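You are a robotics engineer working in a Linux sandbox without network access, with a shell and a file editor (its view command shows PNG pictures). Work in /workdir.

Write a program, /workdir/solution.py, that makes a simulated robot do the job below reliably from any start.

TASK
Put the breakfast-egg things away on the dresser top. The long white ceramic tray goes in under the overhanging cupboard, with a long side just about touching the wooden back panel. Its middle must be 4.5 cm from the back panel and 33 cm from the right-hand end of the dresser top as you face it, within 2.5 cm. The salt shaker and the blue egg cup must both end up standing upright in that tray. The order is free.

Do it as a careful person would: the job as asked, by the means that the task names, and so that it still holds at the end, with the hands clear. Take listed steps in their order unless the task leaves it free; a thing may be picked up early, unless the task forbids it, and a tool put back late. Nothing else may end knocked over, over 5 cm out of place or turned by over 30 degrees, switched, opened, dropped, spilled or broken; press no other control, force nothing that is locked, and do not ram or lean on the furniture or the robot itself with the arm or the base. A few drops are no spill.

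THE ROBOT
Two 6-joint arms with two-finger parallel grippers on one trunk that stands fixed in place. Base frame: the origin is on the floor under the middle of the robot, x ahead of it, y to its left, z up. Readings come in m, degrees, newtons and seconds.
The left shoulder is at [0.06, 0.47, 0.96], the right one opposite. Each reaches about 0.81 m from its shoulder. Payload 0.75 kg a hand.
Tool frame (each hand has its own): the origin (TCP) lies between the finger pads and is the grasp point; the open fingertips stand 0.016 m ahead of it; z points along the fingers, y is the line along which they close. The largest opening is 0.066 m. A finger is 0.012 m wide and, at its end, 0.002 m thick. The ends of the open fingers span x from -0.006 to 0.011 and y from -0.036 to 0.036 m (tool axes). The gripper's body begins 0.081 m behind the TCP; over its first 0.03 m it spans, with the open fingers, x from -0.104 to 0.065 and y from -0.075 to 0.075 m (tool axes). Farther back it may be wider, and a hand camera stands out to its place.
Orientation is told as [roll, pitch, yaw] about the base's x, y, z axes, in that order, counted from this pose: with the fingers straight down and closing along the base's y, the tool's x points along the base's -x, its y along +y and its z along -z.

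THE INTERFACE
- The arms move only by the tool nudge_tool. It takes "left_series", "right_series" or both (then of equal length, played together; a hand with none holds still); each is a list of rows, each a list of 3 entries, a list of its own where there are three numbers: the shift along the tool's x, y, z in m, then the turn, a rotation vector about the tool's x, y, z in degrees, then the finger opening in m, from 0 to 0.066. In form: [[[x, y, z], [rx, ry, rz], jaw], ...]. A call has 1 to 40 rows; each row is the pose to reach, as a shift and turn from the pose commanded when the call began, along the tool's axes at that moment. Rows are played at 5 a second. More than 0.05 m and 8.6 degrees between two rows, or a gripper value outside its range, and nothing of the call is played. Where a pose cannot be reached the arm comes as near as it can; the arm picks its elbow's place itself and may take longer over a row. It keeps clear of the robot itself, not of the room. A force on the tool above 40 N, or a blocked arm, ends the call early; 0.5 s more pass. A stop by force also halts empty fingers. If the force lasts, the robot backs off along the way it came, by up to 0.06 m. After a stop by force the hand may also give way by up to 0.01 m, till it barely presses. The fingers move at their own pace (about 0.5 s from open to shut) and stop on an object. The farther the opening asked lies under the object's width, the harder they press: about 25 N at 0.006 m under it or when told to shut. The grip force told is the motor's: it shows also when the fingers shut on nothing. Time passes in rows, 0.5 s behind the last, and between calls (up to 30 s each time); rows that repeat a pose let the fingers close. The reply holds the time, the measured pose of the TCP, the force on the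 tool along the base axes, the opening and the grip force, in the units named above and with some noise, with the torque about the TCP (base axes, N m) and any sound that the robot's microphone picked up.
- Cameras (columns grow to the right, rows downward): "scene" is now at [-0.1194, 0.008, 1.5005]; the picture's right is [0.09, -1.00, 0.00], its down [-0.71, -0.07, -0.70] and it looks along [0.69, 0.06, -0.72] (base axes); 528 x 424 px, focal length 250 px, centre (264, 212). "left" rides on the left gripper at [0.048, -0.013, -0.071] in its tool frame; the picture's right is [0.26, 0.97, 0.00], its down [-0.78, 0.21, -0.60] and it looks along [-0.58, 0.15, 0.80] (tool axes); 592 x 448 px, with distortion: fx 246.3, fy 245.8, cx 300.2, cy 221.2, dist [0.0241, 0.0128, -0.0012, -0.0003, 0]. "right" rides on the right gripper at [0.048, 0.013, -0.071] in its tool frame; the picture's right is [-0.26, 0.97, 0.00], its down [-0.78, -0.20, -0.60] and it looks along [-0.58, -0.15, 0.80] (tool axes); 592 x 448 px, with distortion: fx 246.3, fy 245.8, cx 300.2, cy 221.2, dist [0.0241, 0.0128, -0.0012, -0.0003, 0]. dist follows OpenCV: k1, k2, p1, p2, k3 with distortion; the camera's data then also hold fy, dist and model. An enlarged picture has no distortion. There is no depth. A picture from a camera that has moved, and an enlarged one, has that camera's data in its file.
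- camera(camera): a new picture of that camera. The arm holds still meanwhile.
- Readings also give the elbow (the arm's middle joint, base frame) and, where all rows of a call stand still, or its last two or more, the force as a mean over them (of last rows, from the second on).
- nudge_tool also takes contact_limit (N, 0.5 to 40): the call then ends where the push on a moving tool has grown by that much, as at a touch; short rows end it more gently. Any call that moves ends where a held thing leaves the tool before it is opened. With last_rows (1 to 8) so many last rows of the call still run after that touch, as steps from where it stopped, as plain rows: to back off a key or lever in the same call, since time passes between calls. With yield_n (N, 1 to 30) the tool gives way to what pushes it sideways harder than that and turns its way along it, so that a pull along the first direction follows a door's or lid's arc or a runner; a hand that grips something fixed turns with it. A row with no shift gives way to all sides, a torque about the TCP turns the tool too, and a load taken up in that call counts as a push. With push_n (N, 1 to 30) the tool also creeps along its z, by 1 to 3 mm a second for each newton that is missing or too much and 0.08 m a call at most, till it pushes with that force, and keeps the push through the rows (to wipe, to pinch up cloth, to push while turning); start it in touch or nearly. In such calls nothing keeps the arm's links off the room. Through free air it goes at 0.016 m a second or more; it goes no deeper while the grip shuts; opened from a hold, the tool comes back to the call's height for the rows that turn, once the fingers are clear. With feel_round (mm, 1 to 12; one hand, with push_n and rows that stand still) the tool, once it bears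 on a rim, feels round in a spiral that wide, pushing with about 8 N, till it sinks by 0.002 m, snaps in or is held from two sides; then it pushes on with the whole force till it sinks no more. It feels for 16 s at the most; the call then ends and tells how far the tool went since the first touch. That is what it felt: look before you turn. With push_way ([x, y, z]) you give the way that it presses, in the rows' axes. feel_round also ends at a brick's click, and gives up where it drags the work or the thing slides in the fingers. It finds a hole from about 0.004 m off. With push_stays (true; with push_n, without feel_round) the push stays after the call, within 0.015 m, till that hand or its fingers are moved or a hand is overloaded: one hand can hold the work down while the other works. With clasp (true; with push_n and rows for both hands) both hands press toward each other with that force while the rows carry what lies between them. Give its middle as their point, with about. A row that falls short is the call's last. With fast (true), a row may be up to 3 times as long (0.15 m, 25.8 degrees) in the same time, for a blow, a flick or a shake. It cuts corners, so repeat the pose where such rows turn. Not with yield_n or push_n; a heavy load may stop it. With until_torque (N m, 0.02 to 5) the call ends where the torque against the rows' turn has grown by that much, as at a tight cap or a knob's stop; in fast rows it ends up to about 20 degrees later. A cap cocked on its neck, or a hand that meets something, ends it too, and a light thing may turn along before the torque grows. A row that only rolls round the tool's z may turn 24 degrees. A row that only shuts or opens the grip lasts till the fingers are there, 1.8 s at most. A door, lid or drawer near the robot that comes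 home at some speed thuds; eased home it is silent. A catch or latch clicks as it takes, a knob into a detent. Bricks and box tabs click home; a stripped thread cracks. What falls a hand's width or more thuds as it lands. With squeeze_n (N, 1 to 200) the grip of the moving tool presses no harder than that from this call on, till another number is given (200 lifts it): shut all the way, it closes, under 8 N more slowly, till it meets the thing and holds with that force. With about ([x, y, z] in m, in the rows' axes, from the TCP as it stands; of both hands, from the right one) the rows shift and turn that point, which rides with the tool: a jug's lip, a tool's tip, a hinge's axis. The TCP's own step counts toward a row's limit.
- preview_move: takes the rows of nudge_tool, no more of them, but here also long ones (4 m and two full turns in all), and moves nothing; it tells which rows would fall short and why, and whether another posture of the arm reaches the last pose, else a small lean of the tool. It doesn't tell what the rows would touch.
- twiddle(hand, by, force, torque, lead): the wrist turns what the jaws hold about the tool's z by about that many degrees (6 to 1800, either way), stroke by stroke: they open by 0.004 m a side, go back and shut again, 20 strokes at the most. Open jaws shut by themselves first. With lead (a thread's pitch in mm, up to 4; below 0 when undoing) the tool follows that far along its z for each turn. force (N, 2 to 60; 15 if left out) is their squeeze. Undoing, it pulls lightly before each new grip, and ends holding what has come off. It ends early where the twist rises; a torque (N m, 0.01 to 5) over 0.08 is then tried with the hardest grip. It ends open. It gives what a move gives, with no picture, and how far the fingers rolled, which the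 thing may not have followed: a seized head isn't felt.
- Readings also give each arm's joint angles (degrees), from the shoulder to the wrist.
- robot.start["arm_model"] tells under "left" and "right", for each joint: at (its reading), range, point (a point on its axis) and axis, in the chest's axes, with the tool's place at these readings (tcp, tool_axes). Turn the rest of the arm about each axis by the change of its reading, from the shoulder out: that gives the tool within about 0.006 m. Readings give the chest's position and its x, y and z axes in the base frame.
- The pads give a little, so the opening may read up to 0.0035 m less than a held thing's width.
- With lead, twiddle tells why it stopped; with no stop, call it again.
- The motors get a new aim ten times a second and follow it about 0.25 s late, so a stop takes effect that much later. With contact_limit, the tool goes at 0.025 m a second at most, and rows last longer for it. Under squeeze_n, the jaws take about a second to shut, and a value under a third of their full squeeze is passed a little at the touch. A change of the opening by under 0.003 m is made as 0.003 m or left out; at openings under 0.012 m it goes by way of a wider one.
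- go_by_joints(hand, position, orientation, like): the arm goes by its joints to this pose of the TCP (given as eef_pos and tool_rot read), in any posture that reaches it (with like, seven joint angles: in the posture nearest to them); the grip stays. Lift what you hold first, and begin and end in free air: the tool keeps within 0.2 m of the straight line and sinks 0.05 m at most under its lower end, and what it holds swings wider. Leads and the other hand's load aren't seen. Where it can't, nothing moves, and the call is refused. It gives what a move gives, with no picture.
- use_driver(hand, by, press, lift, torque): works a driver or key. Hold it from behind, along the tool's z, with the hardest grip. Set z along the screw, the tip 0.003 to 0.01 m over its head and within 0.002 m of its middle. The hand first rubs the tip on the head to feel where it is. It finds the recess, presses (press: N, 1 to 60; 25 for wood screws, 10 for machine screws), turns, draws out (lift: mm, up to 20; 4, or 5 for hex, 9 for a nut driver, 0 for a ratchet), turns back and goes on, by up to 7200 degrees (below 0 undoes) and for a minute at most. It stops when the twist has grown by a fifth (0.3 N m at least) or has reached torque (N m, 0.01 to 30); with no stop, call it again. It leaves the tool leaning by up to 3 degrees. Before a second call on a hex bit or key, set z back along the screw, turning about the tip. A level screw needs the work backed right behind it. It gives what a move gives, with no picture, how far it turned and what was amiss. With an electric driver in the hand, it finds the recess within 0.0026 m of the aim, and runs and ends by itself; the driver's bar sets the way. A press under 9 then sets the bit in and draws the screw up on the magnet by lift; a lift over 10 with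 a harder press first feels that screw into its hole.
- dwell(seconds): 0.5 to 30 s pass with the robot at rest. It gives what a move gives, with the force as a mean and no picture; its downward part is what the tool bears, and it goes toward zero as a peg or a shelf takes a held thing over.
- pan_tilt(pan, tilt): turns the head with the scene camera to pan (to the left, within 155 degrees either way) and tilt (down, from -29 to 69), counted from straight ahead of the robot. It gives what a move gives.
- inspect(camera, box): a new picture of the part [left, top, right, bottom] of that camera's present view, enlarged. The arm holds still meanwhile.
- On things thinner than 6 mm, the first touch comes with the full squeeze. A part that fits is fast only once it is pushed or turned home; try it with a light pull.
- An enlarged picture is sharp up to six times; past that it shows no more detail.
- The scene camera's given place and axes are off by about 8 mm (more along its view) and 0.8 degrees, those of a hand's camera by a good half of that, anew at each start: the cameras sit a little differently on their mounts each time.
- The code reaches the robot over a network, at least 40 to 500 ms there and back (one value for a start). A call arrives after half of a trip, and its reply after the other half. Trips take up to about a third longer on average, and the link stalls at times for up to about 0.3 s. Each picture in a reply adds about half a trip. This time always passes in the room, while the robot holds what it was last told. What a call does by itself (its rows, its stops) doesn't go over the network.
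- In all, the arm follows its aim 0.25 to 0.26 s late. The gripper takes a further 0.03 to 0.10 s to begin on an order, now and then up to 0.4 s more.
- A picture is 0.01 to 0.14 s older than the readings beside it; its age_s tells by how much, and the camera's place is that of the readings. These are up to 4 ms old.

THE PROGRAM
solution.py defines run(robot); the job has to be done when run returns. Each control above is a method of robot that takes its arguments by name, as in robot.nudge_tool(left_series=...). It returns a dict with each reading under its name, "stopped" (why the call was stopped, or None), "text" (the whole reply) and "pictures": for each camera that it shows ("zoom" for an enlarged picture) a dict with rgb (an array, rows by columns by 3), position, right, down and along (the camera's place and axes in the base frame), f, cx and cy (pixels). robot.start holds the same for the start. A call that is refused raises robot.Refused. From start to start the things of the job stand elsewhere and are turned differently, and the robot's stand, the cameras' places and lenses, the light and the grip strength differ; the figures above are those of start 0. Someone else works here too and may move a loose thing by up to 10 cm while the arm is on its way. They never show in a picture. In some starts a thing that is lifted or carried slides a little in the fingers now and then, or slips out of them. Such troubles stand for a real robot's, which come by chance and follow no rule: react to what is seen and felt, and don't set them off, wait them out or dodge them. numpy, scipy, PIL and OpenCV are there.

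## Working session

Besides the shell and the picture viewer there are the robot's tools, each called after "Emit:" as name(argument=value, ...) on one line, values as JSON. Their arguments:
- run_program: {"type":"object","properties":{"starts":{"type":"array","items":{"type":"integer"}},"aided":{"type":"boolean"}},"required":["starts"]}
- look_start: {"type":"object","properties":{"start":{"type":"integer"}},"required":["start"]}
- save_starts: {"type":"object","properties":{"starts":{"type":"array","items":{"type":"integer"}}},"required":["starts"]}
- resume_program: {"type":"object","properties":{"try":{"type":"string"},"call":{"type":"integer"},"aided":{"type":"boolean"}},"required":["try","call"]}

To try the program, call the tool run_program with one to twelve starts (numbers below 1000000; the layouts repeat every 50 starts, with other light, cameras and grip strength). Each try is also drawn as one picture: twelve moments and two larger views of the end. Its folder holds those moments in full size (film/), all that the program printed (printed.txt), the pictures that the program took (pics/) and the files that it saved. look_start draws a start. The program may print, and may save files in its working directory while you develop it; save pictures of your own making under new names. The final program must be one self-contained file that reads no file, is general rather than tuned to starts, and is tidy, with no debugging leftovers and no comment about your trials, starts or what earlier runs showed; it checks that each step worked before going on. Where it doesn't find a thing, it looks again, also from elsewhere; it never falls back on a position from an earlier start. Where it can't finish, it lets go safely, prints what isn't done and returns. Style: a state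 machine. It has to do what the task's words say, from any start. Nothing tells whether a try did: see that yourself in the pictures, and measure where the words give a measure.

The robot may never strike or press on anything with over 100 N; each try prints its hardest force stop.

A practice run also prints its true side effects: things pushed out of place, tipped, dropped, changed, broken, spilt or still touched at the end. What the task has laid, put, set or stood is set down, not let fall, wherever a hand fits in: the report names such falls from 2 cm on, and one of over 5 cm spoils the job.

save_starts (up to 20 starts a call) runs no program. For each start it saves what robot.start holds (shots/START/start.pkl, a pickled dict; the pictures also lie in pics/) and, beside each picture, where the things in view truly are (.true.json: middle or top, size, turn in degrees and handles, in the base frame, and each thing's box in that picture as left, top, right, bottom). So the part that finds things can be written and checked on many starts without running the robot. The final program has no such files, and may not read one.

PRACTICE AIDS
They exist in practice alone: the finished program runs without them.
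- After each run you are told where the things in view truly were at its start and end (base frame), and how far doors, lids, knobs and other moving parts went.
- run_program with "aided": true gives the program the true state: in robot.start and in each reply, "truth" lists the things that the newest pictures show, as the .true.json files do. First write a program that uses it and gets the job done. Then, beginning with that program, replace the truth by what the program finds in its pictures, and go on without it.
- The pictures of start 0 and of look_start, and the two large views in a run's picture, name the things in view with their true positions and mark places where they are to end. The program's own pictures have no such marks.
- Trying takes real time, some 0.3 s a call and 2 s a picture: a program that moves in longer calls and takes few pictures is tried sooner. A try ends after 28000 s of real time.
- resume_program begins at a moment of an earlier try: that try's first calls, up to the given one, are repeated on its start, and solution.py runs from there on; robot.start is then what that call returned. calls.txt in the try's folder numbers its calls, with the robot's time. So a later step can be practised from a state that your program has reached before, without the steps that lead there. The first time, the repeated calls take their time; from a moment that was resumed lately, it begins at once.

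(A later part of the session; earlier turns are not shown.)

View /tmp/cmp.png

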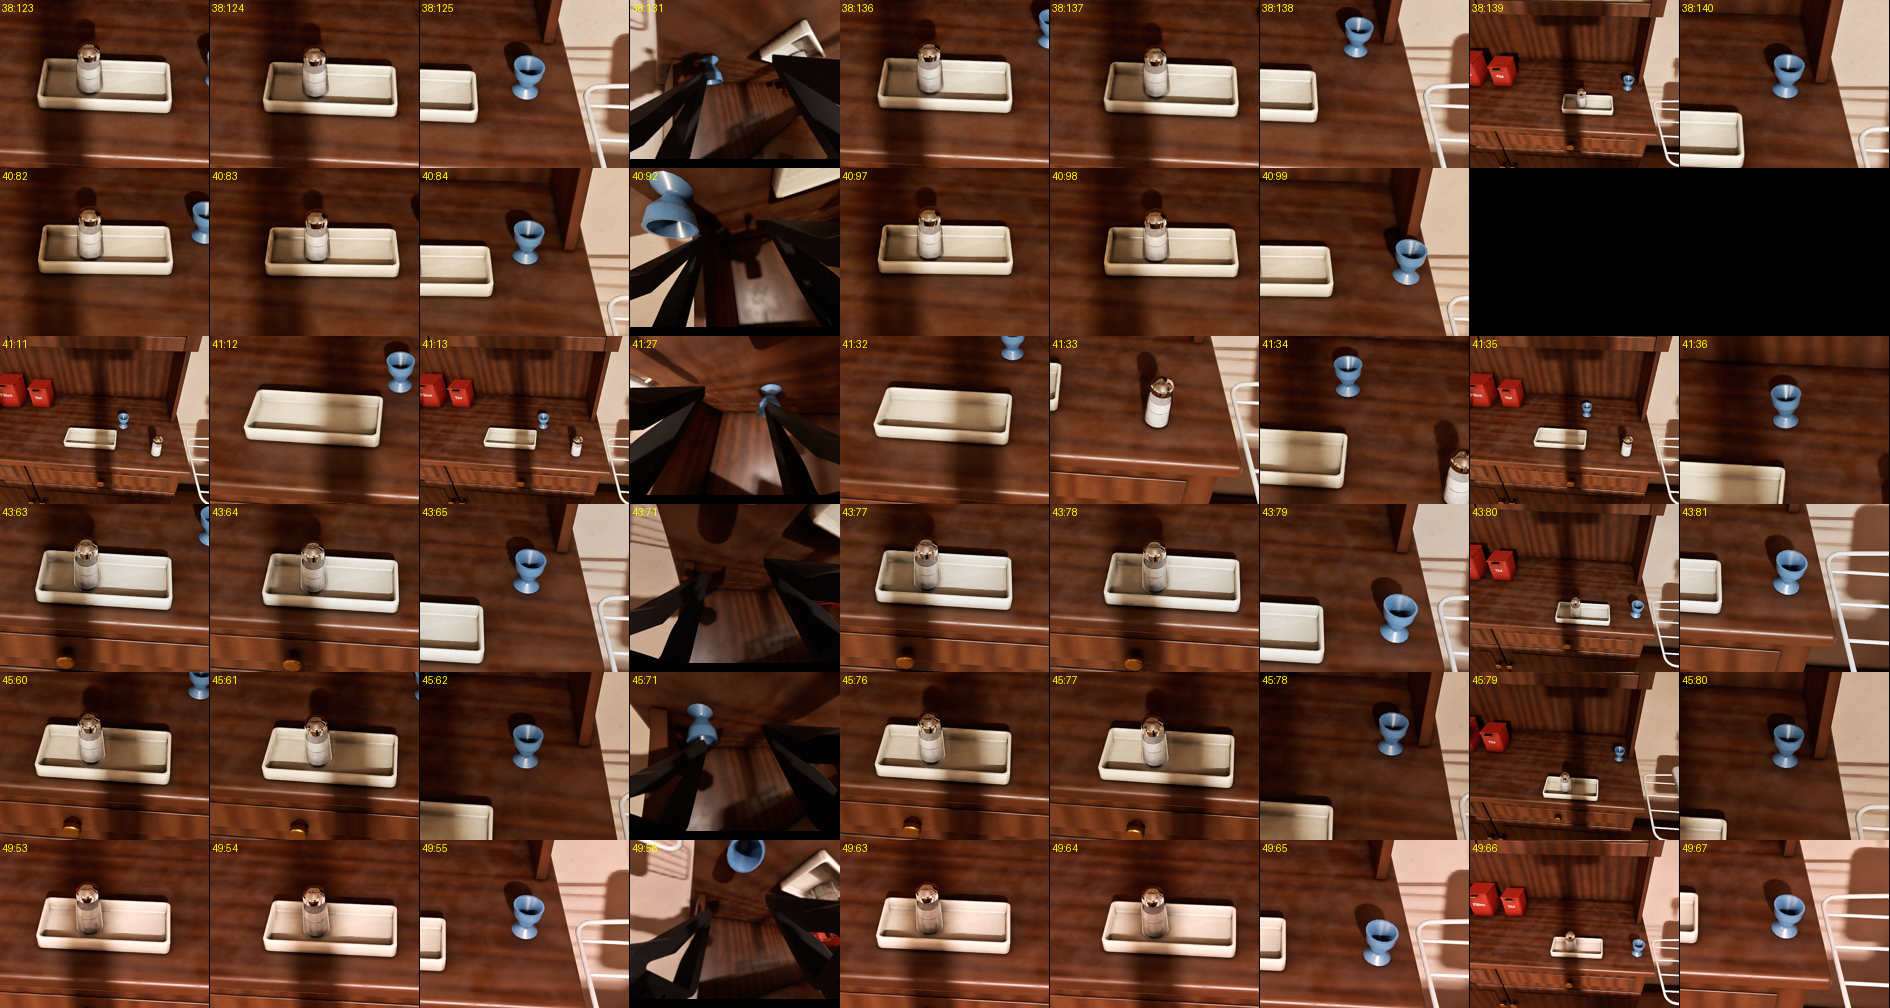

